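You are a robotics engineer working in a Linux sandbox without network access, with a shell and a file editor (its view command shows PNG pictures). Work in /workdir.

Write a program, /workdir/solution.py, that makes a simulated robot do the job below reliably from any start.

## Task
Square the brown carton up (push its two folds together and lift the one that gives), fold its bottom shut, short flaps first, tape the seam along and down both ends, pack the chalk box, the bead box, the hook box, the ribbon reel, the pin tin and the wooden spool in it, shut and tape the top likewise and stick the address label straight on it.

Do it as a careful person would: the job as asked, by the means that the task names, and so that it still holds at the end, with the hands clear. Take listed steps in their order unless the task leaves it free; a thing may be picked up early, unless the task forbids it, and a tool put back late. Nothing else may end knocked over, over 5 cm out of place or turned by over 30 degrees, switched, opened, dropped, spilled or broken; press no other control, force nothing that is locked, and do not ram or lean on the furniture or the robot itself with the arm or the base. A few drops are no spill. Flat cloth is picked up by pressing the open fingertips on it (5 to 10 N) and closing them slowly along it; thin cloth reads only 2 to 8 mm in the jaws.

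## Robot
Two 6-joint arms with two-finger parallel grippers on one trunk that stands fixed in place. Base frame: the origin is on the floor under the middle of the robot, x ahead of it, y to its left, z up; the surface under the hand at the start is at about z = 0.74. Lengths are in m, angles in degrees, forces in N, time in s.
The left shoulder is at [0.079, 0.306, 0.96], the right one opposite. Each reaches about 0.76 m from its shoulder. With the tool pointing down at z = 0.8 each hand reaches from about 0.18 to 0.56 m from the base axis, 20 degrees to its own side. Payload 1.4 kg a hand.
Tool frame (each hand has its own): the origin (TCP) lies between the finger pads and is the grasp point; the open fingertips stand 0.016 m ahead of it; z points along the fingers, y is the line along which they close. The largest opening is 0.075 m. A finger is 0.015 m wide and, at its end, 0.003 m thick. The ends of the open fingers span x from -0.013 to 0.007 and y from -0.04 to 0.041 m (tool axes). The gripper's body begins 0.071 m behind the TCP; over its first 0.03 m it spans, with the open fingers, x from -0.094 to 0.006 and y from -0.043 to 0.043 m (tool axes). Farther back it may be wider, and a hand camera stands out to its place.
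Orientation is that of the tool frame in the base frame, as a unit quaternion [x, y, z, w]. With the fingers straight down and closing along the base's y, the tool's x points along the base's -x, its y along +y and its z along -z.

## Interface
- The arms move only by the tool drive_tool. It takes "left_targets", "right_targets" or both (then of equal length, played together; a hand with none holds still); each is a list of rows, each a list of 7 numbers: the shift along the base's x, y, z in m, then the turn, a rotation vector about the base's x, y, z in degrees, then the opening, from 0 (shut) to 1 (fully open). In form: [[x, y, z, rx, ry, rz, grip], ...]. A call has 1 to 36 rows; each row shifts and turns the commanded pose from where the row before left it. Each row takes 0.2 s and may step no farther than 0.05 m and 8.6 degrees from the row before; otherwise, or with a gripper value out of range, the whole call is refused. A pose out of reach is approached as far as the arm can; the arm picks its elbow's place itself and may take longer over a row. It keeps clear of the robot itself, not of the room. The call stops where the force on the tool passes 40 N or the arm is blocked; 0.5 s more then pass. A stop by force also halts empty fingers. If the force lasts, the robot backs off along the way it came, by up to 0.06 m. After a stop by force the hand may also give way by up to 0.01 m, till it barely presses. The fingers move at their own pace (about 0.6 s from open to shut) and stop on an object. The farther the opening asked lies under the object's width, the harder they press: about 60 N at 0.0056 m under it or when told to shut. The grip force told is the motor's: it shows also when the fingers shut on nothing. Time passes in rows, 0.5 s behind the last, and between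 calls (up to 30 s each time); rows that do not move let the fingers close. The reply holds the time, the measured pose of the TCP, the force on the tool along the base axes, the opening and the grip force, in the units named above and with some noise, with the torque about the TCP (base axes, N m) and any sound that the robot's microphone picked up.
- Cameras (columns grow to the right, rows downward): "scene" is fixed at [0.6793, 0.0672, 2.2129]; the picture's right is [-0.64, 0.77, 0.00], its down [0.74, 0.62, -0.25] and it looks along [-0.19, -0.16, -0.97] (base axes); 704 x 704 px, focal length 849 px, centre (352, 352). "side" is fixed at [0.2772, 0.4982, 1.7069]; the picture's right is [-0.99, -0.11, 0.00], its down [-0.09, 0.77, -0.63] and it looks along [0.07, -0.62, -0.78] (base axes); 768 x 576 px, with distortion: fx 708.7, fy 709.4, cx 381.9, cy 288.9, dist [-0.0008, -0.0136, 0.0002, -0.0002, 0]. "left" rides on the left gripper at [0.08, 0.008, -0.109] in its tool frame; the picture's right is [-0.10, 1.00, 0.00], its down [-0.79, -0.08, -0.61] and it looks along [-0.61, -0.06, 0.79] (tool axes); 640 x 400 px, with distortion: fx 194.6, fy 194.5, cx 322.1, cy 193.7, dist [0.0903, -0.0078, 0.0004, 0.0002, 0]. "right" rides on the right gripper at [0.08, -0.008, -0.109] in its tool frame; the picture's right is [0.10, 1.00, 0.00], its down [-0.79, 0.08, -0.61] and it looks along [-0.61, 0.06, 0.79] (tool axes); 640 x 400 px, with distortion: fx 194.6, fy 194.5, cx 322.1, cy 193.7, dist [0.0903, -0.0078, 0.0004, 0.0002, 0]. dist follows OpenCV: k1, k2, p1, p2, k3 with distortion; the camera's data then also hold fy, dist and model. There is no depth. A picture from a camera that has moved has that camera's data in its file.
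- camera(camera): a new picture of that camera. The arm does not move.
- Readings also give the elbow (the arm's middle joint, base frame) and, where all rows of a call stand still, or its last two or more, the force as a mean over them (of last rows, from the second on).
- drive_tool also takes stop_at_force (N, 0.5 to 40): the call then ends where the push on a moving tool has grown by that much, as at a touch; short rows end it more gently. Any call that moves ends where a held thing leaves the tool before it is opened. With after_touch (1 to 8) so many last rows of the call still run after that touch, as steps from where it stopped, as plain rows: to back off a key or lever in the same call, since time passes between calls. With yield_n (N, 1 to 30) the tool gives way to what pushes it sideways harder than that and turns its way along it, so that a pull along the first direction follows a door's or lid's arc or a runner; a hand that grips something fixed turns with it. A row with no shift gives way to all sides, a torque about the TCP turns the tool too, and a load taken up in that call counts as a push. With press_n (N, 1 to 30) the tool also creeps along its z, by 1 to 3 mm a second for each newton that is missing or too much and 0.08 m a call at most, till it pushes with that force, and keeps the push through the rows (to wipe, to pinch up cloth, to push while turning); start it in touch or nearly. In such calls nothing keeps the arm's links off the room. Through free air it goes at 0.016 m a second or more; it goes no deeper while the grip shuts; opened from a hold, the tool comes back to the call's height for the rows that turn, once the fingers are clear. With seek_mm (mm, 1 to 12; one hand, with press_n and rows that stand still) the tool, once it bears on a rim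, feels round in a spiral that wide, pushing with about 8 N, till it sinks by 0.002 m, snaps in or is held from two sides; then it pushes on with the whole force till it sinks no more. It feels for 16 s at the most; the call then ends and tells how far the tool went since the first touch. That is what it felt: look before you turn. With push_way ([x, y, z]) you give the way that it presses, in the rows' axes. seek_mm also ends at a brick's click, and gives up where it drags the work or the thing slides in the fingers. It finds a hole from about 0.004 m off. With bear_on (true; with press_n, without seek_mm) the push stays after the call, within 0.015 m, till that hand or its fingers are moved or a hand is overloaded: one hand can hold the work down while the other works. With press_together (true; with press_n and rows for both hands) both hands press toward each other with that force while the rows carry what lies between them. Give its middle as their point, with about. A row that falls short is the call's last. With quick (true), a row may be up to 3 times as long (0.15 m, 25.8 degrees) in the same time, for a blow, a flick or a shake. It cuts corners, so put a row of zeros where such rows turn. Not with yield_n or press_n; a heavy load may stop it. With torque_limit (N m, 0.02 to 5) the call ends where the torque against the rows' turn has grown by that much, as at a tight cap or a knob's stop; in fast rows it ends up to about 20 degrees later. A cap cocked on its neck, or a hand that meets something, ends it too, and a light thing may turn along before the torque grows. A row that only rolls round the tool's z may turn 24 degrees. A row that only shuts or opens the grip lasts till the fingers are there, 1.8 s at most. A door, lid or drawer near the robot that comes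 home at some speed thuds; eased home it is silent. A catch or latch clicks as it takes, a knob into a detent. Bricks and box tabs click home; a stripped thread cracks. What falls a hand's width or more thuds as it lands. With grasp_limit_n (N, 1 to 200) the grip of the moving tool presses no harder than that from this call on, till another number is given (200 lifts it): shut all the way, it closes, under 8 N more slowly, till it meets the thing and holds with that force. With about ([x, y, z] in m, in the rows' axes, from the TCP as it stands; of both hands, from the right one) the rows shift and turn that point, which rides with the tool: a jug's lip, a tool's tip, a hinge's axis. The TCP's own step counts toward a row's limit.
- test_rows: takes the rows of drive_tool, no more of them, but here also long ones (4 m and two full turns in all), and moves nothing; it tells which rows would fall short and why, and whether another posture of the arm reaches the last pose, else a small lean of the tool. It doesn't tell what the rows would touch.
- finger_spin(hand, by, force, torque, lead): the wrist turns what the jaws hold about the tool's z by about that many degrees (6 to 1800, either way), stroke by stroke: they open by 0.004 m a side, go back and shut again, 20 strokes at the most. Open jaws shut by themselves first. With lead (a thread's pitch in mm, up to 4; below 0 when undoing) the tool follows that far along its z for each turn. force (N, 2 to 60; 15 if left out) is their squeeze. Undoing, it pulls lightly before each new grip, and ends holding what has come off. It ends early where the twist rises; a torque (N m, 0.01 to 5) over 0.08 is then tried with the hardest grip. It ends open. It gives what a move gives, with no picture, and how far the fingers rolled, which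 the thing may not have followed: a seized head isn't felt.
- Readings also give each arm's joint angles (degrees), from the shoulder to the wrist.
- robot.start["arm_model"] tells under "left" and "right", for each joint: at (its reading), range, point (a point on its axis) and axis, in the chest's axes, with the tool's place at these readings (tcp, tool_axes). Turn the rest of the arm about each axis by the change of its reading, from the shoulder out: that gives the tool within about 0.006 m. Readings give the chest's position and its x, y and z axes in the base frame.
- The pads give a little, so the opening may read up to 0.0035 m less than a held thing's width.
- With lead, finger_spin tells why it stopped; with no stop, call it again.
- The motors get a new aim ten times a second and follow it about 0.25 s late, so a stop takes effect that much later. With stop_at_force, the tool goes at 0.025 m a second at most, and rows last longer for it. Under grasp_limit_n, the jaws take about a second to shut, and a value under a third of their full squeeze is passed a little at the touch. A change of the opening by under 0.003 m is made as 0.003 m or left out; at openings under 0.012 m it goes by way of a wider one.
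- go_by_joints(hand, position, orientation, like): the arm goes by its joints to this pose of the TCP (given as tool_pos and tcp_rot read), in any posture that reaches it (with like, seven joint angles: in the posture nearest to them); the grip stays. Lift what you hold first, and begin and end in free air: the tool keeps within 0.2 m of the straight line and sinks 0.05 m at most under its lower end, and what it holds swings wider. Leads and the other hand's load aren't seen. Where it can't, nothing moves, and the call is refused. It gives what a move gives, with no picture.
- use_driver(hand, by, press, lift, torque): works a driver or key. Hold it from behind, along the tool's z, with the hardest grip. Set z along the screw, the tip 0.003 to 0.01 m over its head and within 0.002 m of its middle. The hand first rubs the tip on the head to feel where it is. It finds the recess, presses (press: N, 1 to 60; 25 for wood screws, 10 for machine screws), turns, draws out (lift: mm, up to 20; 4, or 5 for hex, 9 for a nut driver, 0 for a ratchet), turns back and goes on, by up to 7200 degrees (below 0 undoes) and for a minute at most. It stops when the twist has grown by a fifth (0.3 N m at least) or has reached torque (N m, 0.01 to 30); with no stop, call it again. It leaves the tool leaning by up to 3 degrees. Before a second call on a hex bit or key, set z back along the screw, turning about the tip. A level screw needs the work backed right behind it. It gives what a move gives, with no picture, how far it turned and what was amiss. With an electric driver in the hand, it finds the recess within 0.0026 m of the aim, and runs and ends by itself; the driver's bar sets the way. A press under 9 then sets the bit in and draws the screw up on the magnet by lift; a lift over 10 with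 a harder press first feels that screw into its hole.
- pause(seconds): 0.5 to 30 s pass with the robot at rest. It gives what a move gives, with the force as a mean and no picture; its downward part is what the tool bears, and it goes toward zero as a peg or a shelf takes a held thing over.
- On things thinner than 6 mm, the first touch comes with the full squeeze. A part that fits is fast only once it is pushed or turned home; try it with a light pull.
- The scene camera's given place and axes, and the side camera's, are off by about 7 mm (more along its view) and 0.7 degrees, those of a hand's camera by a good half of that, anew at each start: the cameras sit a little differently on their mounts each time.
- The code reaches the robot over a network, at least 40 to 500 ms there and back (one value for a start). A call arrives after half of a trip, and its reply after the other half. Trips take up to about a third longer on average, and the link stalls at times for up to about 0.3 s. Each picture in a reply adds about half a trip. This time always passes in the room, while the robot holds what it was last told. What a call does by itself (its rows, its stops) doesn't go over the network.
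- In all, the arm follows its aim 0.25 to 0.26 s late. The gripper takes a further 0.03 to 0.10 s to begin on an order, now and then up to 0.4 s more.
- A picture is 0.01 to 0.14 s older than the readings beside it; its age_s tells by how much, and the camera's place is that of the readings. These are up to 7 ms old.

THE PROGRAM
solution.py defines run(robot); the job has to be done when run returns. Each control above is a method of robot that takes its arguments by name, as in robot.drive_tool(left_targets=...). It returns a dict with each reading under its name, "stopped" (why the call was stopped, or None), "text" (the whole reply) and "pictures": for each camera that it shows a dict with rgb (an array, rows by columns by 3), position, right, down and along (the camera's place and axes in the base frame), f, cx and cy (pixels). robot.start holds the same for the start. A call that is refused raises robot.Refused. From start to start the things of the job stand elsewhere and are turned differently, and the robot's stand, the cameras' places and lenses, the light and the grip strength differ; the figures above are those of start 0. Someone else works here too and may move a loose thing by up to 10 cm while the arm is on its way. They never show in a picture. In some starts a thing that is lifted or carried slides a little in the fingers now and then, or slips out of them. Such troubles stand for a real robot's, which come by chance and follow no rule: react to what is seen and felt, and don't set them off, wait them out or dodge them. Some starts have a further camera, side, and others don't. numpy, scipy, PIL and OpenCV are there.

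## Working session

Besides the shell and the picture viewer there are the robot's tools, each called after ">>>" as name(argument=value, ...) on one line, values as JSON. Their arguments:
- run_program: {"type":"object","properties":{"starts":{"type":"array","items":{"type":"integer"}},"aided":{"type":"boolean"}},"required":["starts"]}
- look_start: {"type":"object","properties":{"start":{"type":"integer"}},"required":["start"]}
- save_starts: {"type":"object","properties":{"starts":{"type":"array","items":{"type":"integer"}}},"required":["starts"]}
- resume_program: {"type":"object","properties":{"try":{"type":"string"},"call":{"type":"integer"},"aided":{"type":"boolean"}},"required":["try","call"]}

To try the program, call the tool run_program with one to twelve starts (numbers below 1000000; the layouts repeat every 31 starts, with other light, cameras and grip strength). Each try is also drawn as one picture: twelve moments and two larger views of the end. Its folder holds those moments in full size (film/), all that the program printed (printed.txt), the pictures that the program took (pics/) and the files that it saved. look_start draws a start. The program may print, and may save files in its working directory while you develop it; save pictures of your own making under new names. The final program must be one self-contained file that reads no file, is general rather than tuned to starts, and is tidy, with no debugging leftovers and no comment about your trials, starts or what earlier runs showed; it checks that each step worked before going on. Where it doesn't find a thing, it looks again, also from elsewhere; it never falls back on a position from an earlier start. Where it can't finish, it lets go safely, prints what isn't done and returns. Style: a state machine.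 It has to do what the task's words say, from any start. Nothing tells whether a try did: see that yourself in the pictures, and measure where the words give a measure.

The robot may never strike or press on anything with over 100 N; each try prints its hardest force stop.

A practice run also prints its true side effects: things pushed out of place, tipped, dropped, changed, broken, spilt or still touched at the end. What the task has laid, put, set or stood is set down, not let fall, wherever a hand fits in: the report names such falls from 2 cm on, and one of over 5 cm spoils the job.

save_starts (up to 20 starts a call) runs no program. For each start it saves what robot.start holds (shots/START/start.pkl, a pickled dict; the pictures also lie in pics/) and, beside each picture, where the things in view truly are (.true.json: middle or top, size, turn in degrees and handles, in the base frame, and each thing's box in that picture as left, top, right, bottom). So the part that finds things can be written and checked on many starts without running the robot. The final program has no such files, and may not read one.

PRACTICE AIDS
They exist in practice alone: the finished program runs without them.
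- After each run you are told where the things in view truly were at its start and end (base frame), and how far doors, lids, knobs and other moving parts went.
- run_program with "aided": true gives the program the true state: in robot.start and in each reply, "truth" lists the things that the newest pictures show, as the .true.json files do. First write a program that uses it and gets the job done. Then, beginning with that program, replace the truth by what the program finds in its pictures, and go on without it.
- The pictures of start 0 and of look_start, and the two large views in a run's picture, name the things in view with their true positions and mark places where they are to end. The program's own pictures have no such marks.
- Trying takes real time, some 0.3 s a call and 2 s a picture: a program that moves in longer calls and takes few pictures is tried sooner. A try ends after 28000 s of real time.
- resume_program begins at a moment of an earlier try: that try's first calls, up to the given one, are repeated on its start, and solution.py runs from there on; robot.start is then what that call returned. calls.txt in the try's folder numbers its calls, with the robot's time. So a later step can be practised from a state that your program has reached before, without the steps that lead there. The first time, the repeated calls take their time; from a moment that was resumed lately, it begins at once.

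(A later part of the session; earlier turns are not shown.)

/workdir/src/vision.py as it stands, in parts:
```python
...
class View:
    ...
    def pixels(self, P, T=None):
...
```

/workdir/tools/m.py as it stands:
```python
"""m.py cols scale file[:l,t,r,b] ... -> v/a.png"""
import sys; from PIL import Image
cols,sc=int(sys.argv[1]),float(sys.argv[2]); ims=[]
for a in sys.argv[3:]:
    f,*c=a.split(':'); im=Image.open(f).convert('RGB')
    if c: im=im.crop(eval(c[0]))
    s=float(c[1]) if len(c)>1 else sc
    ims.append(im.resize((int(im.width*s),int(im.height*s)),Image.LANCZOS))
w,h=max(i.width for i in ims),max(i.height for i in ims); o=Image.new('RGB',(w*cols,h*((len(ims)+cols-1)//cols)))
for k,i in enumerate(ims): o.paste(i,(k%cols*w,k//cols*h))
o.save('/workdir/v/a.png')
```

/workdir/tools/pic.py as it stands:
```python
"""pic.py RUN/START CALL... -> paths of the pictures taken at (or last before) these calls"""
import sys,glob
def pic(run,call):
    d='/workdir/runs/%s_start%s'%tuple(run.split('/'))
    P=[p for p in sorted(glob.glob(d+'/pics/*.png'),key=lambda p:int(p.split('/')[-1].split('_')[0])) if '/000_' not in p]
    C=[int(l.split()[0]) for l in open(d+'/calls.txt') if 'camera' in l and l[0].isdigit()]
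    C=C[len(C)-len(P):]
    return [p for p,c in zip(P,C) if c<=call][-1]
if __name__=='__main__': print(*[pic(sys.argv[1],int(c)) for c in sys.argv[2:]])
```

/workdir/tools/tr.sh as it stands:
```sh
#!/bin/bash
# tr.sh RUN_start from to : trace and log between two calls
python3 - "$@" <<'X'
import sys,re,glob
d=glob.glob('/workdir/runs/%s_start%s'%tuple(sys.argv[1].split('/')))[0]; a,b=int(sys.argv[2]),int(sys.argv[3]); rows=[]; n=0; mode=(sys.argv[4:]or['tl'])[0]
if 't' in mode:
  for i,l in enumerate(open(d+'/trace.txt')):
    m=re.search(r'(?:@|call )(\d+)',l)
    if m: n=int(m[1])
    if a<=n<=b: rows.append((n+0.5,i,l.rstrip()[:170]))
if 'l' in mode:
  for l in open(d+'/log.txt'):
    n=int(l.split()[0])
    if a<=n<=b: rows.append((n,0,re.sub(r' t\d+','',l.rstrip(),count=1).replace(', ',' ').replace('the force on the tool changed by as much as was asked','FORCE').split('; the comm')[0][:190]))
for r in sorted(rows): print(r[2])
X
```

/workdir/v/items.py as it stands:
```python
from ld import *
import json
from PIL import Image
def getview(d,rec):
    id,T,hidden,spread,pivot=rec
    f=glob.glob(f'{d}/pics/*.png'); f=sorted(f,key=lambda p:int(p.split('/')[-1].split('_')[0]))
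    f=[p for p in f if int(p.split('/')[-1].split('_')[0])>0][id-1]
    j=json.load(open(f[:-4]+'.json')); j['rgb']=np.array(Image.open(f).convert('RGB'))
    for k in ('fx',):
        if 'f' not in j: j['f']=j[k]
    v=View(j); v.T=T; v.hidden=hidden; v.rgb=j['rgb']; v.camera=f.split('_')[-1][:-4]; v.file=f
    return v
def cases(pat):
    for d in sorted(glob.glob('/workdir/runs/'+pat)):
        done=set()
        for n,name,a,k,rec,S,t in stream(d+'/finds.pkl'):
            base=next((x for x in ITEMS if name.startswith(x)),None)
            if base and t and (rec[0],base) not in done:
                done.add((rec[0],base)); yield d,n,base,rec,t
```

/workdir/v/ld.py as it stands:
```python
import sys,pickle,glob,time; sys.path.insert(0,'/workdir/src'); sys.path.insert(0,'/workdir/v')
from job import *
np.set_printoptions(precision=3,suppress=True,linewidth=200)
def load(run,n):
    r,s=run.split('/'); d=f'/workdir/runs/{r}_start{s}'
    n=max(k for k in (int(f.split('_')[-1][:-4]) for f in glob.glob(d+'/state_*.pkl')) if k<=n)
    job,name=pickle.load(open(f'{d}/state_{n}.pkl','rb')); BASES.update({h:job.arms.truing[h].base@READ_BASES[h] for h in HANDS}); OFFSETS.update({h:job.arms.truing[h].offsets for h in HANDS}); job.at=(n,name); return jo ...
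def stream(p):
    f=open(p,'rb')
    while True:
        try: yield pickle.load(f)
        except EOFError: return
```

```bash
cd /workdir && tools/tr.sh 101/33 40 310 t | cut -c1-150 | grep -v "^ *feel" | head -70; tools/tr.sh 101/33 85 96 l | cut -c1-170
```

```text
  fit@62 slr (0.511 -0.171 -94) sk2  sup0.94 n588 | [-3  1  0] y-94.0 t0 sk2
== square call 62 t106 cpu12
  fit@67 slr (0.512 -0.170 -94) sk2  sup0.94 n634 | [-3  2  0] y-94.0 t0 sk2
    table right 0.003 0.0023
    table left 0.0046 0.0012
    rise 0.0052
  fit@93 slr (0.512 -0.169 -94) sk2  sup0.91 n551 | [-2  3  0] y-94.0 t0 sk2
Trouble in square: stopped in row 1 (left hand): the force on the tool passed its limit at 40 N (the readings are from after the stop); the commanded 
   at call 95 run:164<line:170<swing:94<open_up:96<square:73
  fit@104 slr (0.534 -0.136 -90) sk2 R2 N3 F-1 sup0.93 n526 | [-4  2  0] y-90.0 t0 sk2
  fit@104 slr (0.534 -0.136 -90) sk2 N3 sup0.94 n534 | [-4  2  0] y-90.0 t0 sk2
  fit@104 slr (0.534 -0.136 -90) sk2 R2 F-1 sup0.92 n530 | [-4  2  0] y-90.0 t0 sk2
  fit@104 slr (0.534 -0.136 -90) sk2 N4 F-1 sup0.93 n543 | [-4  1  0] y-90.0 t0 sk2
  fit@104 slr (0.513 -0.083 -92) sk76 L8 N17 F6 sup0.17 n118 | [-25  -2   0] y-90.0 t0 sk2
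== make_room call 105 t169 cpu16
  fit@109 s (0.534 -0.136 -90) sk2 N3 sup0.92 n238 | [-4  2  0] y-90.0 t0
    slide -3.1156 15.1177 [-0.     -0.04   -0.0003] 0.0
  fit@114 slr (0.534 -0.136 -90) sk2 N3 sup0.93 n521 | [-4  2  0] y-90.0 t0 sk2
    table left 0.0077 0.0258
    table right 0.0031 0.0017
  fit@149 slr (0.535 -0.133 -92) sk2  sup0.94 n535 | [-3  1  0] y-92.0 t0 sk2
== square call 149 t230 cpu20
  fit@154 slr (0.535 -0.132 -92) sk2  sup0.88 n553 | [-3  2  0] y-92.0 t0 sk2
    table right 0.0008 0.0002
    table left 0.012 0.0272
Trouble in square: something is in the way of the fingers
   at call 179 touch:27<pin_lower_layer:65<open_up:89<square:73
  fit@189 slr (0.535 -0.132 -92) sk2 N-1 F-1 sup0.96 n544 | [-3  2  0] y-92.0 t0 sk2
  fit@189 slr (0.535 -0.132 -92) sk2 N-1 F-1 sup0.96 n543 | [-3  2  0] y-92.0 t0 sk2
  fit@189 slr (0.535 -0.132 -92) sk2 L1 F-1 sup0.96 n550 | [-3  2  0] y-92.0 t0 sk2
  fit@189 slr (0.535 -0.132 -92) sk2 R4 N-1 F-2 sup0.95 n545 | [-3  2  0] y-92.0 t0 sk2
  fit@189 slr (0.500 -0.054 -90) sk62 L9 R3 N27 F10 sup0.13 n149 | [-40  40   0] y-92.0 t0 sk2
== make_room call 190 t280 cpu23
  fit@194 s (0.535 -0.132 -92) sk2 L1 F-1 sup0.92 n236 | [-3  2  0] y-92.0 t0
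    slide -3.7281 14.5068 [-0.     -0.04   -0.0001] 0.0
  fit@199 slr (0.533 -0.132 -92) sk2 L1 F-1 sup0.92 n521 | [-5  2  0] y-92.0 t0 sk2
    table left 0.0079 0.0263
    table right 0.0029 0.0006
  fit@234 slr (0.535 -0.130 -93) sk2  sup0.91 n507 | [-3  1  0] y-93.0 t0 sk2
== square call 234 t341 cpu27
  fit@239 slr (0.536 -0.128 -93) sk2  sup0.87 n552 | [-2  3  0] y-93.0 t0 sk2
    table right 0.0004 0.0015
    table left 0.0121 0.0285
Trouble in square: something is in the way of the fingers
   at call 266 touch:27<pin_lower_layer:65<open_up:89<square:73
  fit@276 slr (0.535 -0.128 -93) sk2 L2 N-1 F-1 sup0.95 n539 | [-3  3  0] y-93.0 t0 sk2
  fit@276 slr (0.535 -0.128 -93) sk2 L2 N-1 F-1 sup0.95 n539 | [-3  3  0] y-93.0 t0 sk2
  fit@276 slr (0.535 -0.128 -93) sk2 L2 F-1 sup0.95 n542 | [-3  3  0] y-93.0 t0 sk2
  fit@276 slr (0.535 -0.128 -93) sk2 L2 R4 F-2 sup0.93 n539 | [-3  3  0] y-93.0 t0 sk2
  fit@276 slr (0.522 -0.055 -93) sk62 L8 R12 N23 F5 sup0.17 n148 | [-18  36   0] y-93.0 t0 sk2
== make_room call 277 t393 cpu30
  fit@281 s (0.535 -0.128 -93) sk2 L2 F-1 sup0.93 n236 | [-3  3  0] y-93.0 t0
    slide -4.2782 14.4338 [-0.     -0.04   -0.0001] -0.0
  fit@286 slr (0.535 -0.129 -93) sk2 L2 F-1 sup0.93 n540 | [-3  1  0] y-93.0 t0 sk2
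Trouble in make_room: the left hand found nothing to touch
   at call 304 feel:206<touch:24<slide_flat:46<make_room:67
85 pin_lower_layer:70<open_up:89 L1 [0.3899 -0.0302 0.7585] F[-0.5 -0.7 0.2] w0.0000
86 pin_lower_layer:70<open_up:89 L1 [0.3898 -0.0301 0.7583] F[-0.5 -0.2 1.4] w0.0000
87 pin_lower_layer:71<open_up:89 L5 [0.4034 -0.032 0.758] F[-1.3 0.7 1.7] w0.0000
88 pin_lower_layer:72<open_up:89 L1 [0.4042 -0.0318 0.7568] F[-0.3 0.1 1.2] w0.0000
89 pin_lower_layer:72<open_up:89 L1 [0.4048 -0.0316 0.7561] F[-2.6 2.2 5.0] w0.0000
90 open_up:90<square:73 L14 [0.4023 -0.0284 0.7515] F[-3.5 1.9 21.4] w0.0000
94 swing:94<open_up:96 R36 [0.5326 -0.3445 0.8426] F[2.2 -8.6 -0.2] w0.0000
95 swing:94<open_up:96 R1 [0.532 -0.337 0.8484] F[-2.8 0.2 -0.1] w0.0000 stops so far: 1 the hardest at 40 N stopped in row 1 (left hand): the force on the tool passed it
96 free_hands:251<regroup:272 L5 [0.4261 -0.0453 0.7699] F[-0.1 -0.7 0.8] w0.0000 stops so far: 1 the hardest at 40 N
```

```bash
cd /workdir && tools/tr.sh 101/33 76 86 l | cut -c1-120; grep -m1 "stopped in row 1 (left" runs/101_start33/trace.txt; grep -n "feel left" runs/101_start33/trace.txt | head -8; grep -h "rise" runs/09[4-9]*/trace.txt runs/101*/trace.txt | awk '{printf "%s ",$2}'; echo; grep -h "table left" runs/09[4-9]*/trace.txt runs/101*/trace.txt | awk '{printf "%s/%s ",$3*1000,$4*1000}'
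```

```text
76 open_up:88<square:73 R1 [0.5139 -0.3838 0.7589] F[0.4 0.6 -1.3] w0.0000
77 touch:21<pin_lower_layer:65 L4 [0.3804 -0.0298 0.7594] F[0.1 -0.2 1.8] w0.0000
78 touch:22<pin_lower_layer:65 L1 [0.3816 -0.0307 0.7565] F[-1.0 2.2 0.3] w0.0000
79 touch:24<pin_lower_layer:65 L1 [0.381 -0.0305 0.7548] F[0.8 0.5 0.3] w0.0000
80 touch:24<pin_lower_layer:65 L1 [0.3818 -0.0301 0.7529] F[-1.2 1.1 1.6] w0.0000
81 touch:24<pin_lower_layer:65 L1 [0.3829 -0.031 0.752] F[-0.4 0.2 2.0] w0.0000
82 touch:24<pin_lower_layer:65 L1 [0.384 -0.0314 0.7513] F[-0.7 1.5 1.4] w0.0000
83 touch:24<pin_lower_layer:65 L1 [0.3848 -0.0321 0.7506] F[-0.6 1.3 2.4] w0.0000
84 pin_lower_layer:69<open_up:89 L9 [0.3891 -0.0305 0.7593] F[-1.3 0.4 1.4] w0.0000
85 pin_lower_layer:70<open_up:89 L1 [0.3899 -0.0302 0.7585] F[-0.5 -0.7 0.2] w0.0000
86 pin_lower_layer:70<open_up:89 L1 [0.3898 -0.0301 0.7583] F[-0.5 -0.2 1.4] w0.0000
Trouble in square: stopped in row 1 (left hand): the force on the tool passed its limit at 40 N (the readings are from after the stop); the commanded pose is now the measured one
11:    feel left 0.7479 -0.0004 [-0.8 -0.1  0.8]
12:    feel left 0.7462 -0.0002 [-0.4 -0.4  0.8]
13:    feel left 0.7445 0.0001 [-0.2  0.5  1. ]
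14:    feel left 0.7422 -0.0001 [ 0.5 -0.4  0.1]
15:    feel left 0.7413 0.001 [-3.9  2.2  4. ]
16:    feel left 0.7409 0.0026 [-2.8  2.5  6.1]
17:    feel left 0.7406 0.0043 [-5.2  2.6  7.6]
36:    feel left 0.7474 0.0002 [0.8 0.5 0.3]
0.0067 0.0037 0.0034 0.0058 0.0084 0.0085 0.008 0.008 0.0076 0.0036 0.0031 0.0102 0.0035 0.0077 0.0033 0.0033 0.0037 0.0032 0.0033 0.0033 0.0026 0.0028 0.0028 0.0031 0.0044 0.0031 0.0037 0.003 0.0036 0.0029 0.0029 0.0031 0.0027 0.0026 0.0027 0.0037 0.0052 0.0034 0.0043 0.0033 0.0032 0.0042 
3.2/1.9 6.1/0.3 1.8/1.3 2.2/0.7 3.9/-0.6 3.8/1.3 -0.7/-0.5 1.1/-1 3.1/-0.4 2.5/1.8 4.1/2.6 3.7/-0.3 7.4/-0.5 -1.3/0.6 0.2/2.4 2.2/0.4 3.8/1 2.8/0.1 2.3/-0.8 0.2/0 2.5/0.4 1.9/2.3 3.7/0.8 2.8/2.5 2.4/1.8 3.9/1.3 -1.2/1.3 1.4/1.3 2.9/0.4 0.3/0.9 0.9/0.7 1.5/2.3 4.6/1.2 7.7/25.8 12/27.2 7.9/26.3 12.1/28.5 3.3/1 2.7/0.7 -0.4/-0.6 0.7/1.6 2.9/2 8.5/0.6 3/1.3 0.9/1.4 3.5/0.3 
```

```bash
cd /workdir && tools/tr.sh 101/43 775 850 t | cut -c1-150 | grep -v "fit@" | head -30; grep "tape gun" runs/101_start43/trace.txt | head -5;  tools/tr.sh 101/46 60 150 t | cut -c1-150 | grep -v "^ *feel" | head -24; tools/tr.sh 101/45 810 850 t | cut -c1-150 | grep -v "fit@" | head -30
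```

```text
== check_tape call 775 t1283 cpu61
  peek@779 [-1  0  2] y-52.0 t90 sk88 bT90 fB90 fT90 lB90 lT90 gun err(uvw) [3 1 2] y31.0 t1 | est y30 t1
== return_gun call 787 t1308 cpu63
  see@789 tape gun right 0.76 [-5 -4] 0
  peek@792 [-1  3  2] y-52.0 t90 sk88 bB90 bT90 lT90
  peek@794 [-1  3  2] y-52.0 t90 sk88 bB90 bT90 lT90 gun err(uvw) [ 8  0 -1] y31.0 t0 | est y31 t0
  peek@797 [-1  3  2] y-52.0 t90 sk88 fT90 lB90 lT90 gun err(uvw) [ 9  2 -1] y-1.0 t1 | est y-1 t0
  see@803 tape gun scene 0.83 [-2 27] -11
Trouble in return_gun: the tape gun is not back in its place
   at call 803 return_gun:228
== return_gun call 811 t1349 cpu65
  see@813 tape gun right 0.80 [-6  4] -2
Trouble in return_gun: the tape gun is not where it was seen
   at call 813 approach:118<lift_gun:14<move_gun:39<return_gun:223
== return_gun call 823 t1373 cpu67
  see@825 tape gun right 0.78 [-6 -1] 0
  peek@828 [-2  3  2] y-52.0 t90 sk88 fT90 lB90 lT90
  peek@830 [-2  3  2] y-52.0 t90 sk88 fT90 lB90 lT90 gun err(uvw) [ 8 -1 -1] y-1.0 t0 | est y-1 t0
  peek@833 [-2  3  2] y-52.0 t90 sk88 fT90 lB90 lT90 gun err(uvw) [ 7 -1  0] y-1.0 t0 | est y-1 t0
  see@839 tape gun scene 0.82 [-2 27] -10
Trouble in return_gun: the tape gun is not back in its place
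   at call 839 return_gun:228
== return_gun call 847 t1412 cpu70
  see@849 tape gun right 0.80 [-6  4] -1
Trouble in return_gun: the tape gun is not where it was seen
   at call 849 approach:118<lift_gun:14<move_gun:39<return_gun:223
  see@27 tape gun scene 0.83 [ 0 16] -5
  see@261 tape gun right 0.80 [-5  2] 0
  see@274 tape gun right 0.66 [ 1 -2] 0
  see@732 tape gun right 0.66 [0 0] 0
  see@789 tape gun right 0.76 [-5 -4] 0
  fit@63 slr (0.317 -0.345 -114) sk1  sup0.91 n552 | [1 3 0] y-114.0 t0 sk2
    table left 0.0009 0.0014
    table right 0.0013 0.0008
  fit@90 slr (0.362 -0.345 -114) sk2  sup0.88 n628 | [0 1 0] y-114.0 t0 sk2
== square call 90 t172 cpu15
  fit@95 slr (0.362 -0.343 -114) sk2  sup0.88 n591 | [0 2 0] y-114.0 t0 sk2
    table right -0.0007 0.0
    table left 0.0035 0.0003
    rise 0.0042
  fit@121 slr (0.363 -0.345 -115) sk2  sup0.91 n520 | [-1  2  0] y-115.0 t0 sk2
  fit@126 slr (0.373 -0.330 -114) sk38  sup0.75 n673 | [0 3 0] y-114.0 t0 sk39
  fit@135 slr (0.388 -0.298 -114) sk72 L-1 sup0.79 n774 | [0 1 0] y-114.0 t0 sk72
== stand call 135 t245 cpu18
Trouble in stand: there is no room to stand the carton up
   at call 136 required:12<spot:79<stand:99
  fit@146 slr (0.389 -0.298 -114) sk72 R1 sup0.78 n817 | [0 1 0] y-114.0 t0 sk72
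== stand call 147 t271 cpu24
Trouble in stand: there is no room to stand the carton up
   at call 148 required:12<spot:79<stand:99
== take_gun call 813 t1254 cpu74
  see@815 tape gun right 0.59 [3 0] 0
  see@818 tape gun scene 0.87 [-1  7] -1
  peek@822 [0 3 2] y-52.0 t90 sk88 bB90 bT41 rB90 rT88
  peek@824 [0 3 2] y-52.0 t90 sk88 bB90 bT41 rB90 rT88 gun err(uvw) [3 2 3] y39.0 t0 | est y38 t1
== tape call 824 t1284 cpu77
Trouble in tape: stopped in row 28 (right hand): the held thing left the tool; the commanded pose is now the measured one
   at call 825 run:164<travel:222<go:42<tape_seam:70<tape:154
  see@834 tape gun scene 0.57 [106  64] -3
  see@836 tape gun right 0.53 [63 39] -12
  see@837 tape gun scene 0.57 [106  64] -3
  see@839 tape gun right 0.53 [122  73] -8
  see@840 tape gun scene 0.57 [108  66] -3
  see@842 tape gun right 0.45 [-70 -27] -18
  see@843 tape gun scene 0.48 [-3 16] 6
  see@845 tape gun right 0.54 [-9 17] -11
  see@846 tape gun scene 0.57 [-15  16] -10
Trouble in tape: the tape gun was not found
   at call 846 find:101<note:104<regroup:278
```

```bash
cd /workdir && cat src/find.py; python3 tools/m.py 2 1 $(python3 tools/pic.py 101/43 803) $(python3 tools/pic.py 101/45 834)
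```

```text
from calib import *


# ---------------------------------------------------------------- finding things by their tops

GREY, WHITE, PRINTED, DARK = (-0.08, 0, 0), (0.3, 0, 0), (0.2, 0, 0), (-0.8, -0.05, 0)
BLUE, PURPLE, ORANGE, GREEN = (-0.2, -0.77, 0), (-0.32, -0.11, -0.45), (-0.2, 0.95, 0.13), (-0.3, -0.35, 0.28)
RED, WOOD, BROWN = (-0.45, 0.8, -0.5), (-0.1, 0.46, 0.04), (-0.37, 0.59, 0.06)
YELLOW, RIBBON = (-0.2, 1.0, 0.3), (-0.55, -0.7, 0.55)


def tone(colours):
    return np.tanh(np.asarray(colours, np.float32) * np.float32((1.3, 1.2, 2.0)))


class Stencil:
    """What the top of a thing looks like.

    A part is its middle, its radius or half sizes and its colour; later parts cover earlier ones.
    The ground is expected in a border round them. The look repeats after the period, in degrees.
    A top with a slope rises along its x."""

    def __init__(self, height, period, border, *parts, slope=0):
        self.height, self.period, self.border, self.parts, self.slope = height, period, border, parts, slope
        self.radius = max(np.linalg.norm(np.abs(p) + h) if np.ndim(h) else np.linalg.norm(p) + h for p, h, _ in parts)

    def outside(self, xy):
        """For each part, how far outside of it the points lie."""
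        return [(np.abs(xy - p) - h).max(axis=-1) if np.ndim(h) else np.linalg.norm(xy - p, axis=-1) - h
                for p, h, _ in self.parts]

    def coat(self, xy, cell, tones):
        """The tones at points of the top, laid over others."""
        for d, (_, _, colour) in zip(self.outside(xy), self.parts):
            tones = tones + (tone(colour) - tones) * ramp(-d, -cell, cell)[..., None]
        return tones

    def paint(self, xy, cell, eye, ground):
        """Tones and weights at points of the level plane as seen from the eye. The thing's sides have no weight."""
        eye, points = eye @ ry(-self.slope), xy @ ry(-self.slope)[:2]
        xy = (eye + (points - eye) * eye[2] / (eye[2] - points[..., 2:]))[..., :2]
        foot = eye[:2] * self.height / max(eye[2], 0.05)
        d = np.min(self.outside(xy), axis=0)
        sides = np.min([self.outside(xy - s * foot) for s in (0.25, 0.5, 0.75, 1)], axis=(0, 1))
        weights = np.maximum(ramp(-d, -cell, 0), 0.5 * ramp(self.border - d, 0, cell) * ramp(sides, -cell, 0))
        return self.coat(xy, cell, tone(ground)), weights


class Solid:
    """What a box or a round thing looks like from all sides when it lies turned by R. Its level is that of its middle."""

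    def __init__(self, size, R, period, top, bottom, front, body, rim=None):
        self.half, self.R, self.period, self.top, self.bottom, self.front = vec(*size) / 2, R, period, top, bottom, front
        self.body, self.rim = body, rim
        self.size = tuple(np.round(np.abs(R) @ size, 4))
        self.height, self.radius, self.border = self.size[2] / 2, math.hypot(*self.size[:2]) / 2, 0.022

    def paint(self, xy, cell, eye, ground):
        eye, h = eye @ self.R, self.half
        d = xy @ self.R[:2] - eye + 1e-9
        near, far = (-np.sign(d) * h - eye) / d, (np.sign(d) * h - eye) / d
        if self.rim:
            a, b = (d[..., :2] ** 2).sum(axis=-1), d[..., :2] @ eye[:2]
            root = np.sqrt(np.maximum(b * b - a * (eye[:2] @ eye[:2] - h[0] ** 2), 0))
            near[..., :2], far[..., :2] = ((-b - root) / a)[..., None], ((-b + root) / a)[..., None]
        hit, face, P = near.max(axis=-1) < far.min(axis=-1), near.argmax(axis=-1)[..., None], eye + d * near.max(axis=-1)[..., None]
        plain, end = tone(self.body), self.top if eye[2] > 0 else self.bottom
        if self.rim:
            tones, normal = np.where(np.abs(P[..., 2:]) > h[2] - 0.003, tone(self.rim), plain), P * (1, 1, 0) / h[0]
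        else:
            tones, normal = np.where((face == 1) & (eye[1] < 0), self.front.coat(P[..., ::2], cell, plain), plain), np.sign(P) * (face == (0, 1, 2))
        tones, normal = np.where(face == 2, end.coat(P[..., :2], cell, plain), tones), np.where(face == 2, np.sign(eye[2]) * UP, normal)
        tones[..., 0] -= 0.35 * (1 - normal @ self.R[2]) * (1 + tones[..., 0])
        away = cell * cv2.distanceTransform((~hit).astype(np.uint8), cv2.DIST_L2, 3)
        return cv2.GaussianBlur(np.where(hit[..., None], tones, tone(ground)), (0, 0), 0.7), np.where(hit, 1, 0.5 * (away < 0.01))


def box_looks(size, colour):
    def face(a, b, *label):
        return Stencil(size[2], 180, 0.01, ((0, 0), vec(a, b) / 2, colour), *[((0, 0), vec(0.43 * a, 0.275 * b), c) for c in label])

    return face(*size[:2], PRINTED), face(*size[:2]), face(*size[::2], PRINTED), colour


def round_looks(size, top, bottom, body, rim):
    ends = [Stencil(size[2], 0, 0.01, *[((0, 0), *ring) for ring in [(size[0] / 2, rim), *rings]]) for rings in (top, bottom)]
    return *ends, None, body, rim


ITEMS = {'chalk box': (0.056, 0.044, 0.024), 'bead box': (0.05, 0.036, 0.034), 'hook box': (0.058, 0.038, 0.02),
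         'ribbon reel': (0.052, 0.052, 0.028), 'pin tin': (0.046, 0.046, 0.026), 'wooden spool': (0.036, 0.036, 0.041)}
BOXES = {'chalk box': BLUE, 'bead box': PURPLE, 'hook box': ORANGE}
ROUNDS = {'ribbon reel': ([(0.0145, GREEN), (0.0045, DARK)], [], RIBBON, WHITE), 'pin tin': ([(0.0195, RED)], [], PRINTED, WHITE),
          'wooden spool': ([(0.004, DARK)], [(0.004, DARK)], YELLOW, WOOD)}
LOOKS = {name: box_looks(size, BOXES[name]) if name in BOXES else round_looks(size, *ROUNDS[name]) for name, size in ITEMS.items()}

LIES = {' upright': np.eye(3), ' upside down': rx(180), ' on its side': rx(90), ' on its other side': rx(-90), ' on its end': ry(90)}
FALLEN = {name + lie: Solid(ITEMS[name], R, 360 * (name in BOXES or i > 1), *LOOKS[name])
          for name in ITEMS for i, (lie, R) in enumerate(LIES.items()) if name in BOXES or i < 3}
SIZES = ITEMS | {kind: solid.size for kind, solid in FALLEN.items()}
STENCILS = {
    **FALLEN, **{name: LOOKS[name][0] for name in ITEMS},
    'label': Stencil(0.075, 360, 0.008, ((0, 0.029), (0.058, 0.054), DARK), ((0, 0), (0.038, 0.057), WHITE),
                     ((0, -0.034), (0.026, 0.01), GREY)),
    'stuck label': Stencil(0, 360, 0.012, ((0, 0), (0.057, 0.038), WHITE), ((-0.033, 0), (0.013, 0.028), GREY)),
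    'tape gun': Stencil(0.057, 360, 0.012, ((0.01, 0), (0.063, 0.0105), RED), ((0.128, 0.026), 0.053, ORANGE),
                        ((0.128, 0.026), 0.037, RED), ((0.232, -0.035), 0.013, DARK)),
    'rod block': Stencil(0.028, 180, 0.02, ((0, 0), (0.115, 0.025), BROWN)),
    'sheet': Stencil(0.003, 360, 0.02, ((0.05, 0), (0.05, 0.205), PRINTED), ((0.052, 0.1), (0.026, 0.038), BROWN),
                     ((0.047, -0.1), (0.036, 0.05), BROWN), ((0.03, -0.1), (0.018, 0.027), PRINTED), slope=58),
    'flat carton': Stencil(0.008, 180, 0.025, ((0, 0), (0.185, 0.125), BROWN))}


def alike(kind, other_kind):
    """Whether a thing takes up the same room when it lies in either way."""
    return np.allclose(SIZES.get(kind, 0), SIZES.get(other_kind, 0), atol=0.003)


class Sighting:
    """Where the top of a thing was seen, how it is turned and how well it matched (up to 1). Its kind names the stencil."""

    def __init__(self, kind, place, yaw, score=1.0):
        self.kind, self.place, self.yaw, self.score = kind, place, yaw, score
        self.T = frame(place, rz(yaw))


def grain(tones, cell):
    """The way that edges run in a picture, as unit vectors of their doubled angle, or nothing where there are none."""
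    smooth = cv2.GaussianBlur(tones, (0, 0), 0.001 / cell)
    x, y = (cv2.Sobel(smooth, -1, i, 1 - i, scale=0.001 / 8 / cell) for i in (0, 1))
    return np.dstack([(x * x - y * y).sum(axis=2), (2 * x * y).sum(axis=2)]) / ((x * x + y * y).sum(axis=2, keepdims=True) + 0.02 ** 2)


def match(view, kind, centre, reach, yaws, cell, ground, vacant=None):
    """The best match of a stencil in the level plane through the centre, within a reach along x and y.

    If given, vacant tells at which points the thing can be."""
    stencil = STENCILS[kind]
    m = math.ceil((stencil.radius + stencil.border) / cell)
    nx, ny = (np.ceil(np.broadcast_to(reach, 2) / cell).astype(int) + m)
    xy = cell * np.stack(np.mgrid[-nx:nx + 1, -ny:ny + 1], axis=-1)
    P = centre + np.dstack([xy, 0 * xy[..., 0]])
    coarse = P[1::3, 1::3].reshape(-1, 3)
    shown, free = (cv2.resize(mask.reshape(P[1::3, 1::3, 0].shape).astype(np.float32), P.shape[1::-1])
                   for mask in (view.shows(coarse), vacant(coarse, view.T[:3, 3]) if vacant else np.ones(len(coarse))))
    seen = tone(view.read(cv2.merge([view.light, view.warm, view.green]), view.pixels(P))) * shown[..., None]
    planes, ignored = [*cv2.split(seen), (seen * seen).sum(axis=2)], np.float32((0.97, 0.75, 0.75))
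    best, places, free = Sighting(kind, centre, 0.0, -1.0), P[m:-m, m:-m], free[m:-m, m:-m]
    edges = kind in FALLEN and grain(seen, cell) * cv2.erode(shown, None, iterations=2)[..., None]
    for yaw in yaws:
        R = rz(yaw)
        tones, weights = stencil.paint(xy[nx - m:nx + m + 1, ny - m:ny + m + 1] @ R[:2, :2], cell, (view.T[:3, 3] - centre) @ R, ground)
        tones, weights = tones.astype(np.float32), (weights / weights.sum()).astype(np.float32)
        pattern = (tones - ignored * (tones * weights[..., None]).sum(axis=(0, 1))) * weights[..., None]
        sums = np.dstack([cv2.matchTemplate(plane, weights, cv2.TM_CCORR) for plane in planes])
        own, power = (pattern * tones).sum(), np.maximum(sums[..., 3] - sums[..., :3] ** 2 @ ignored, 0)
        score = cv2.matchTemplate(seen, pattern, cv2.TM_CCORR) / np.sqrt(own * (power + 0.1 * own))
        if kind in FALLEN:
            lines = grain(tones, cell)
            score = 0.5 * score + 0.6 * cv2.matchTemplate(edges, lines, cv2.TM_CCORR) / (lines * lines).sum()
        score *= free
        i, j = np.unravel_index(score.argmax(), score.shape)
        if score[i, j] > best.score:
            best = Sighting(kind, places[i, j], float(yaw), float(score[i, j]))
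    return best


def vacancy(taken, screens=None):
    """A test for points that lie outside of the taken blocks; with screens, an eye must also look down on them freely."""
    def vacant(P, eye):
        far = np.linalg.norm(P - eye, axis=1)
        rays = (P - eye) / far[:, None]
        in_sight = not screens or (rays[:, 2] < -0.6) & (first_hits(eye, rays, screens)[0] > far)
        return (distances(P, taken) > 0) & in_sight

    return vacant


def search(view, kind, centre, reach, yaw=0.0, swing=180.0, vacant=None, floor=TABLE):
    """Looks for a thing that stands on the table or on a floor of card, first coarsely and then finely."""
    stencil, ground = STENCILS[kind], GREY if floor == TABLE else BROWN
    centre, swing = vec(centre[0], centre[1], floor + stencil.height), min(swing, stencil.period / 2)
    cell = float(np.clip(stencil.radius / 16, 0.003 if kind in FALLEN else 0.002, 0.005))
    step = min(15.0, math.degrees(4 * cell / stencil.radius))
    rough = match(view, kind, centre, reach, yaw + np.arange(-swing, swing + 0.1, step), cell, ground, vacant)
    turns = np.linspace(-0.7 * step, 0.7 * step, 11) if stencil.period else [0.0]
    return match(view, kind, rough.place, 3 * cell, rough.yaw + np.array(turns), cell / 2.5, ground)


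LABEL_HALF, LABEL_HELD = vec(0.057, 0.038), -0.042
LABEL_RIM = np.array([(x, s * 0.038, 0, s) for x in np.linspace(-0.03, 0.05, 9) for s in (1, -1)]
                     + [(0.057, y, 1, 0) for y in np.linspace(-0.033, 0.033, 14)])


def drooping(xy, poses):
    """Points of a label that is held by one end, for rows of its shift along and across, its turn and its droop."""
    along, across, turned, droop = poses.T[:, :, None]
    free = xy[:, 0] - LABEL_HELD
    share = np.minimum(free[:, None] * (np.arange(6) + 0.5) / 6 / (LABEL_HALF[0] - LABEL_HELD), 1)
    slope = np.radians(droop[..., None]) * (1 - (1 - share) ** 3)
    x, z, c, s = free * np.cos(slope).mean(axis=-1), -free * np.sin(slope).mean(axis=-1), np.cos(np.radians(turned)), np.sin(np.radians(turned))
    return np.stack([LABEL_HELD + along + c * x - s * xy[:, 1], across + s * x + c * xy[:, 1], z], axis=-1)


def search_hanging(view, L):
    """How well the rim of a label shows that leaves the fingers in the frame L, and how it has shifted and turned in them."""
    pale = np.tanh(1.5 * (view.light - view.warm) + 0.3).astype(np.float32)
    shown, pose = view.shows(apply(L, drooping(LABEL_RIM, vec(0, 0, 0, 35)[None])[0])), vec(0, 0, 0, 35)
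    for size, count, band in ((1.0, 4, 0.005), (0.5, 2, 0.0035), (0.2, 2, 0.0025)):
        poses = pose + size * vec(0.004, 0.004, 5, 8) * np.array(list(itertools.product(range(-count, count + 1), repeat=4)))
        inner, outer = (view.read(pale, view.pixels(apply(L, drooping(LABEL_RIM[:, :2] + d * LABEL_RIM[:, 2:], poses)))) for d in (-band, band))
        scores = (np.tanh(1.5 * (inner - outer)) * shown).mean(axis=1)
        pose = poses[scores.argmax()]
    return scores.max(), shifted(about(vec(LABEL_HELD, 0, 0), rz(pose[2])), vec(*pose[:2], 0))
```

View /workdir/v/a.png

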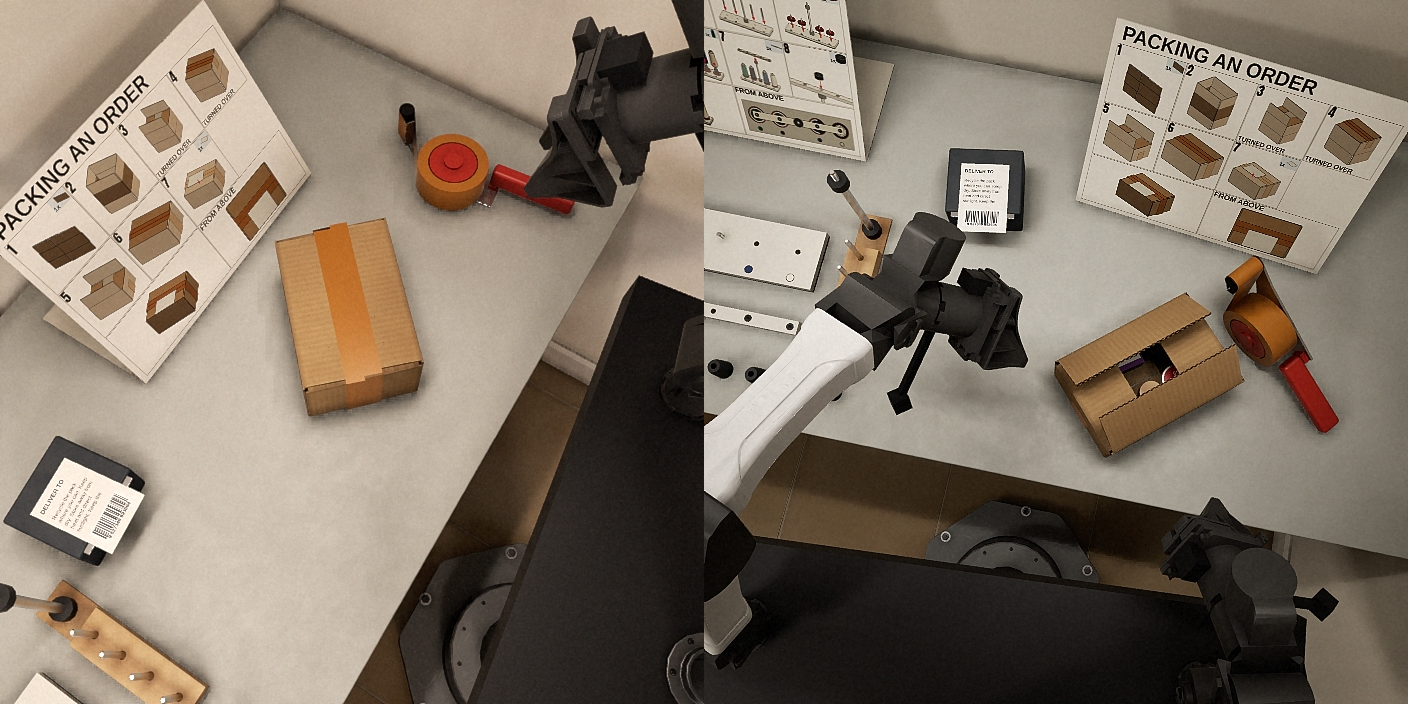

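```bash
cd /workdir && for f in runs/0[6-9]*/trace.txt runs/101*/trace.txt; do awk -v f=${f:5:12} '/^==/{s=$2; c=$4} /^Trouble.*held thing left/{ if (s ~ /gun|tape|make_room/) printf "%s %s@%s; ", f, s, c}' $f; done; echo; python3 - <<'E'
import sys; sys.path.insert(0,'/workdir/tools'); sys.path.insert(0,'/workdir/v')
from items import *
ims=[]
for d,calls in (('101_start45',(834,836,839,842,845)),('099_start5',None),('101_start43',(789,))):
    d='/workdir/runs/'+d; seen=[]
    for n,name,a,k,rec,S,t in stream(d+'/finds.pkl'):
        if name=='tape gun' and ((calls and n in calls) or (not calls and n>255 and len(seen)<6)):
            seen.append(n); v=getview(d,rec); c=np.array(t['centre']); p=v.pixels(c[None])[0]; r=np.linalg.norm(v.pixels((c+0.17*v.T[:3,0])[None])[0]-p); r=min(r,150)
            ims.append(Image.fromarray(v.rgb).crop((p[0]-r,p[1]-r,p[0]+r,p[1]+r)).resize((380,380),Image.BICUBIC))
    print(t)
W=Image.new('RGB',(380*4,380*3))
for i,m in enumerate(ims): W.paste(m,(380*(i%4),380*(i//4)))
W.save('v/a.png')
E
```

```text
094_start0/t tape@850; 094_start7/t take_gun@231; 099_start5/t tape@254; 101_start37/ take_gun@272; 101_start45/ tape@824; 
{'name': 'red tape gun', 'centre': [0.542, -0.389, 0.789], 'size': [0.307, 0.125, 0.058], 'yaw': 46.0, 'tilt': 90, 'foot_top_z': [0.676, 0.903], 'handles': [[0.476, -0.456, 0.772]]}
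{'name': 'red tape gun', 'centre': [0.468, -0.523, 0.767], 'size': [0.307, 0.125, 0.058], 'yaw': 107.0, 'tilt': 176, 'foot_top_z': [0.727, 0.808], 'handles': [[0.479, -0.618, 0.761]]}
{'name': 'red tape gun', 'centre': [0.426, -0.554, 0.772], 'size': [0.307, 0.125, 0.058], 'yaw': 0.0, 'tilt': 0, 'foot_top_z': [0.741, 0.802], 'handles': [[0.332, -0.57, 0.772]]}
```

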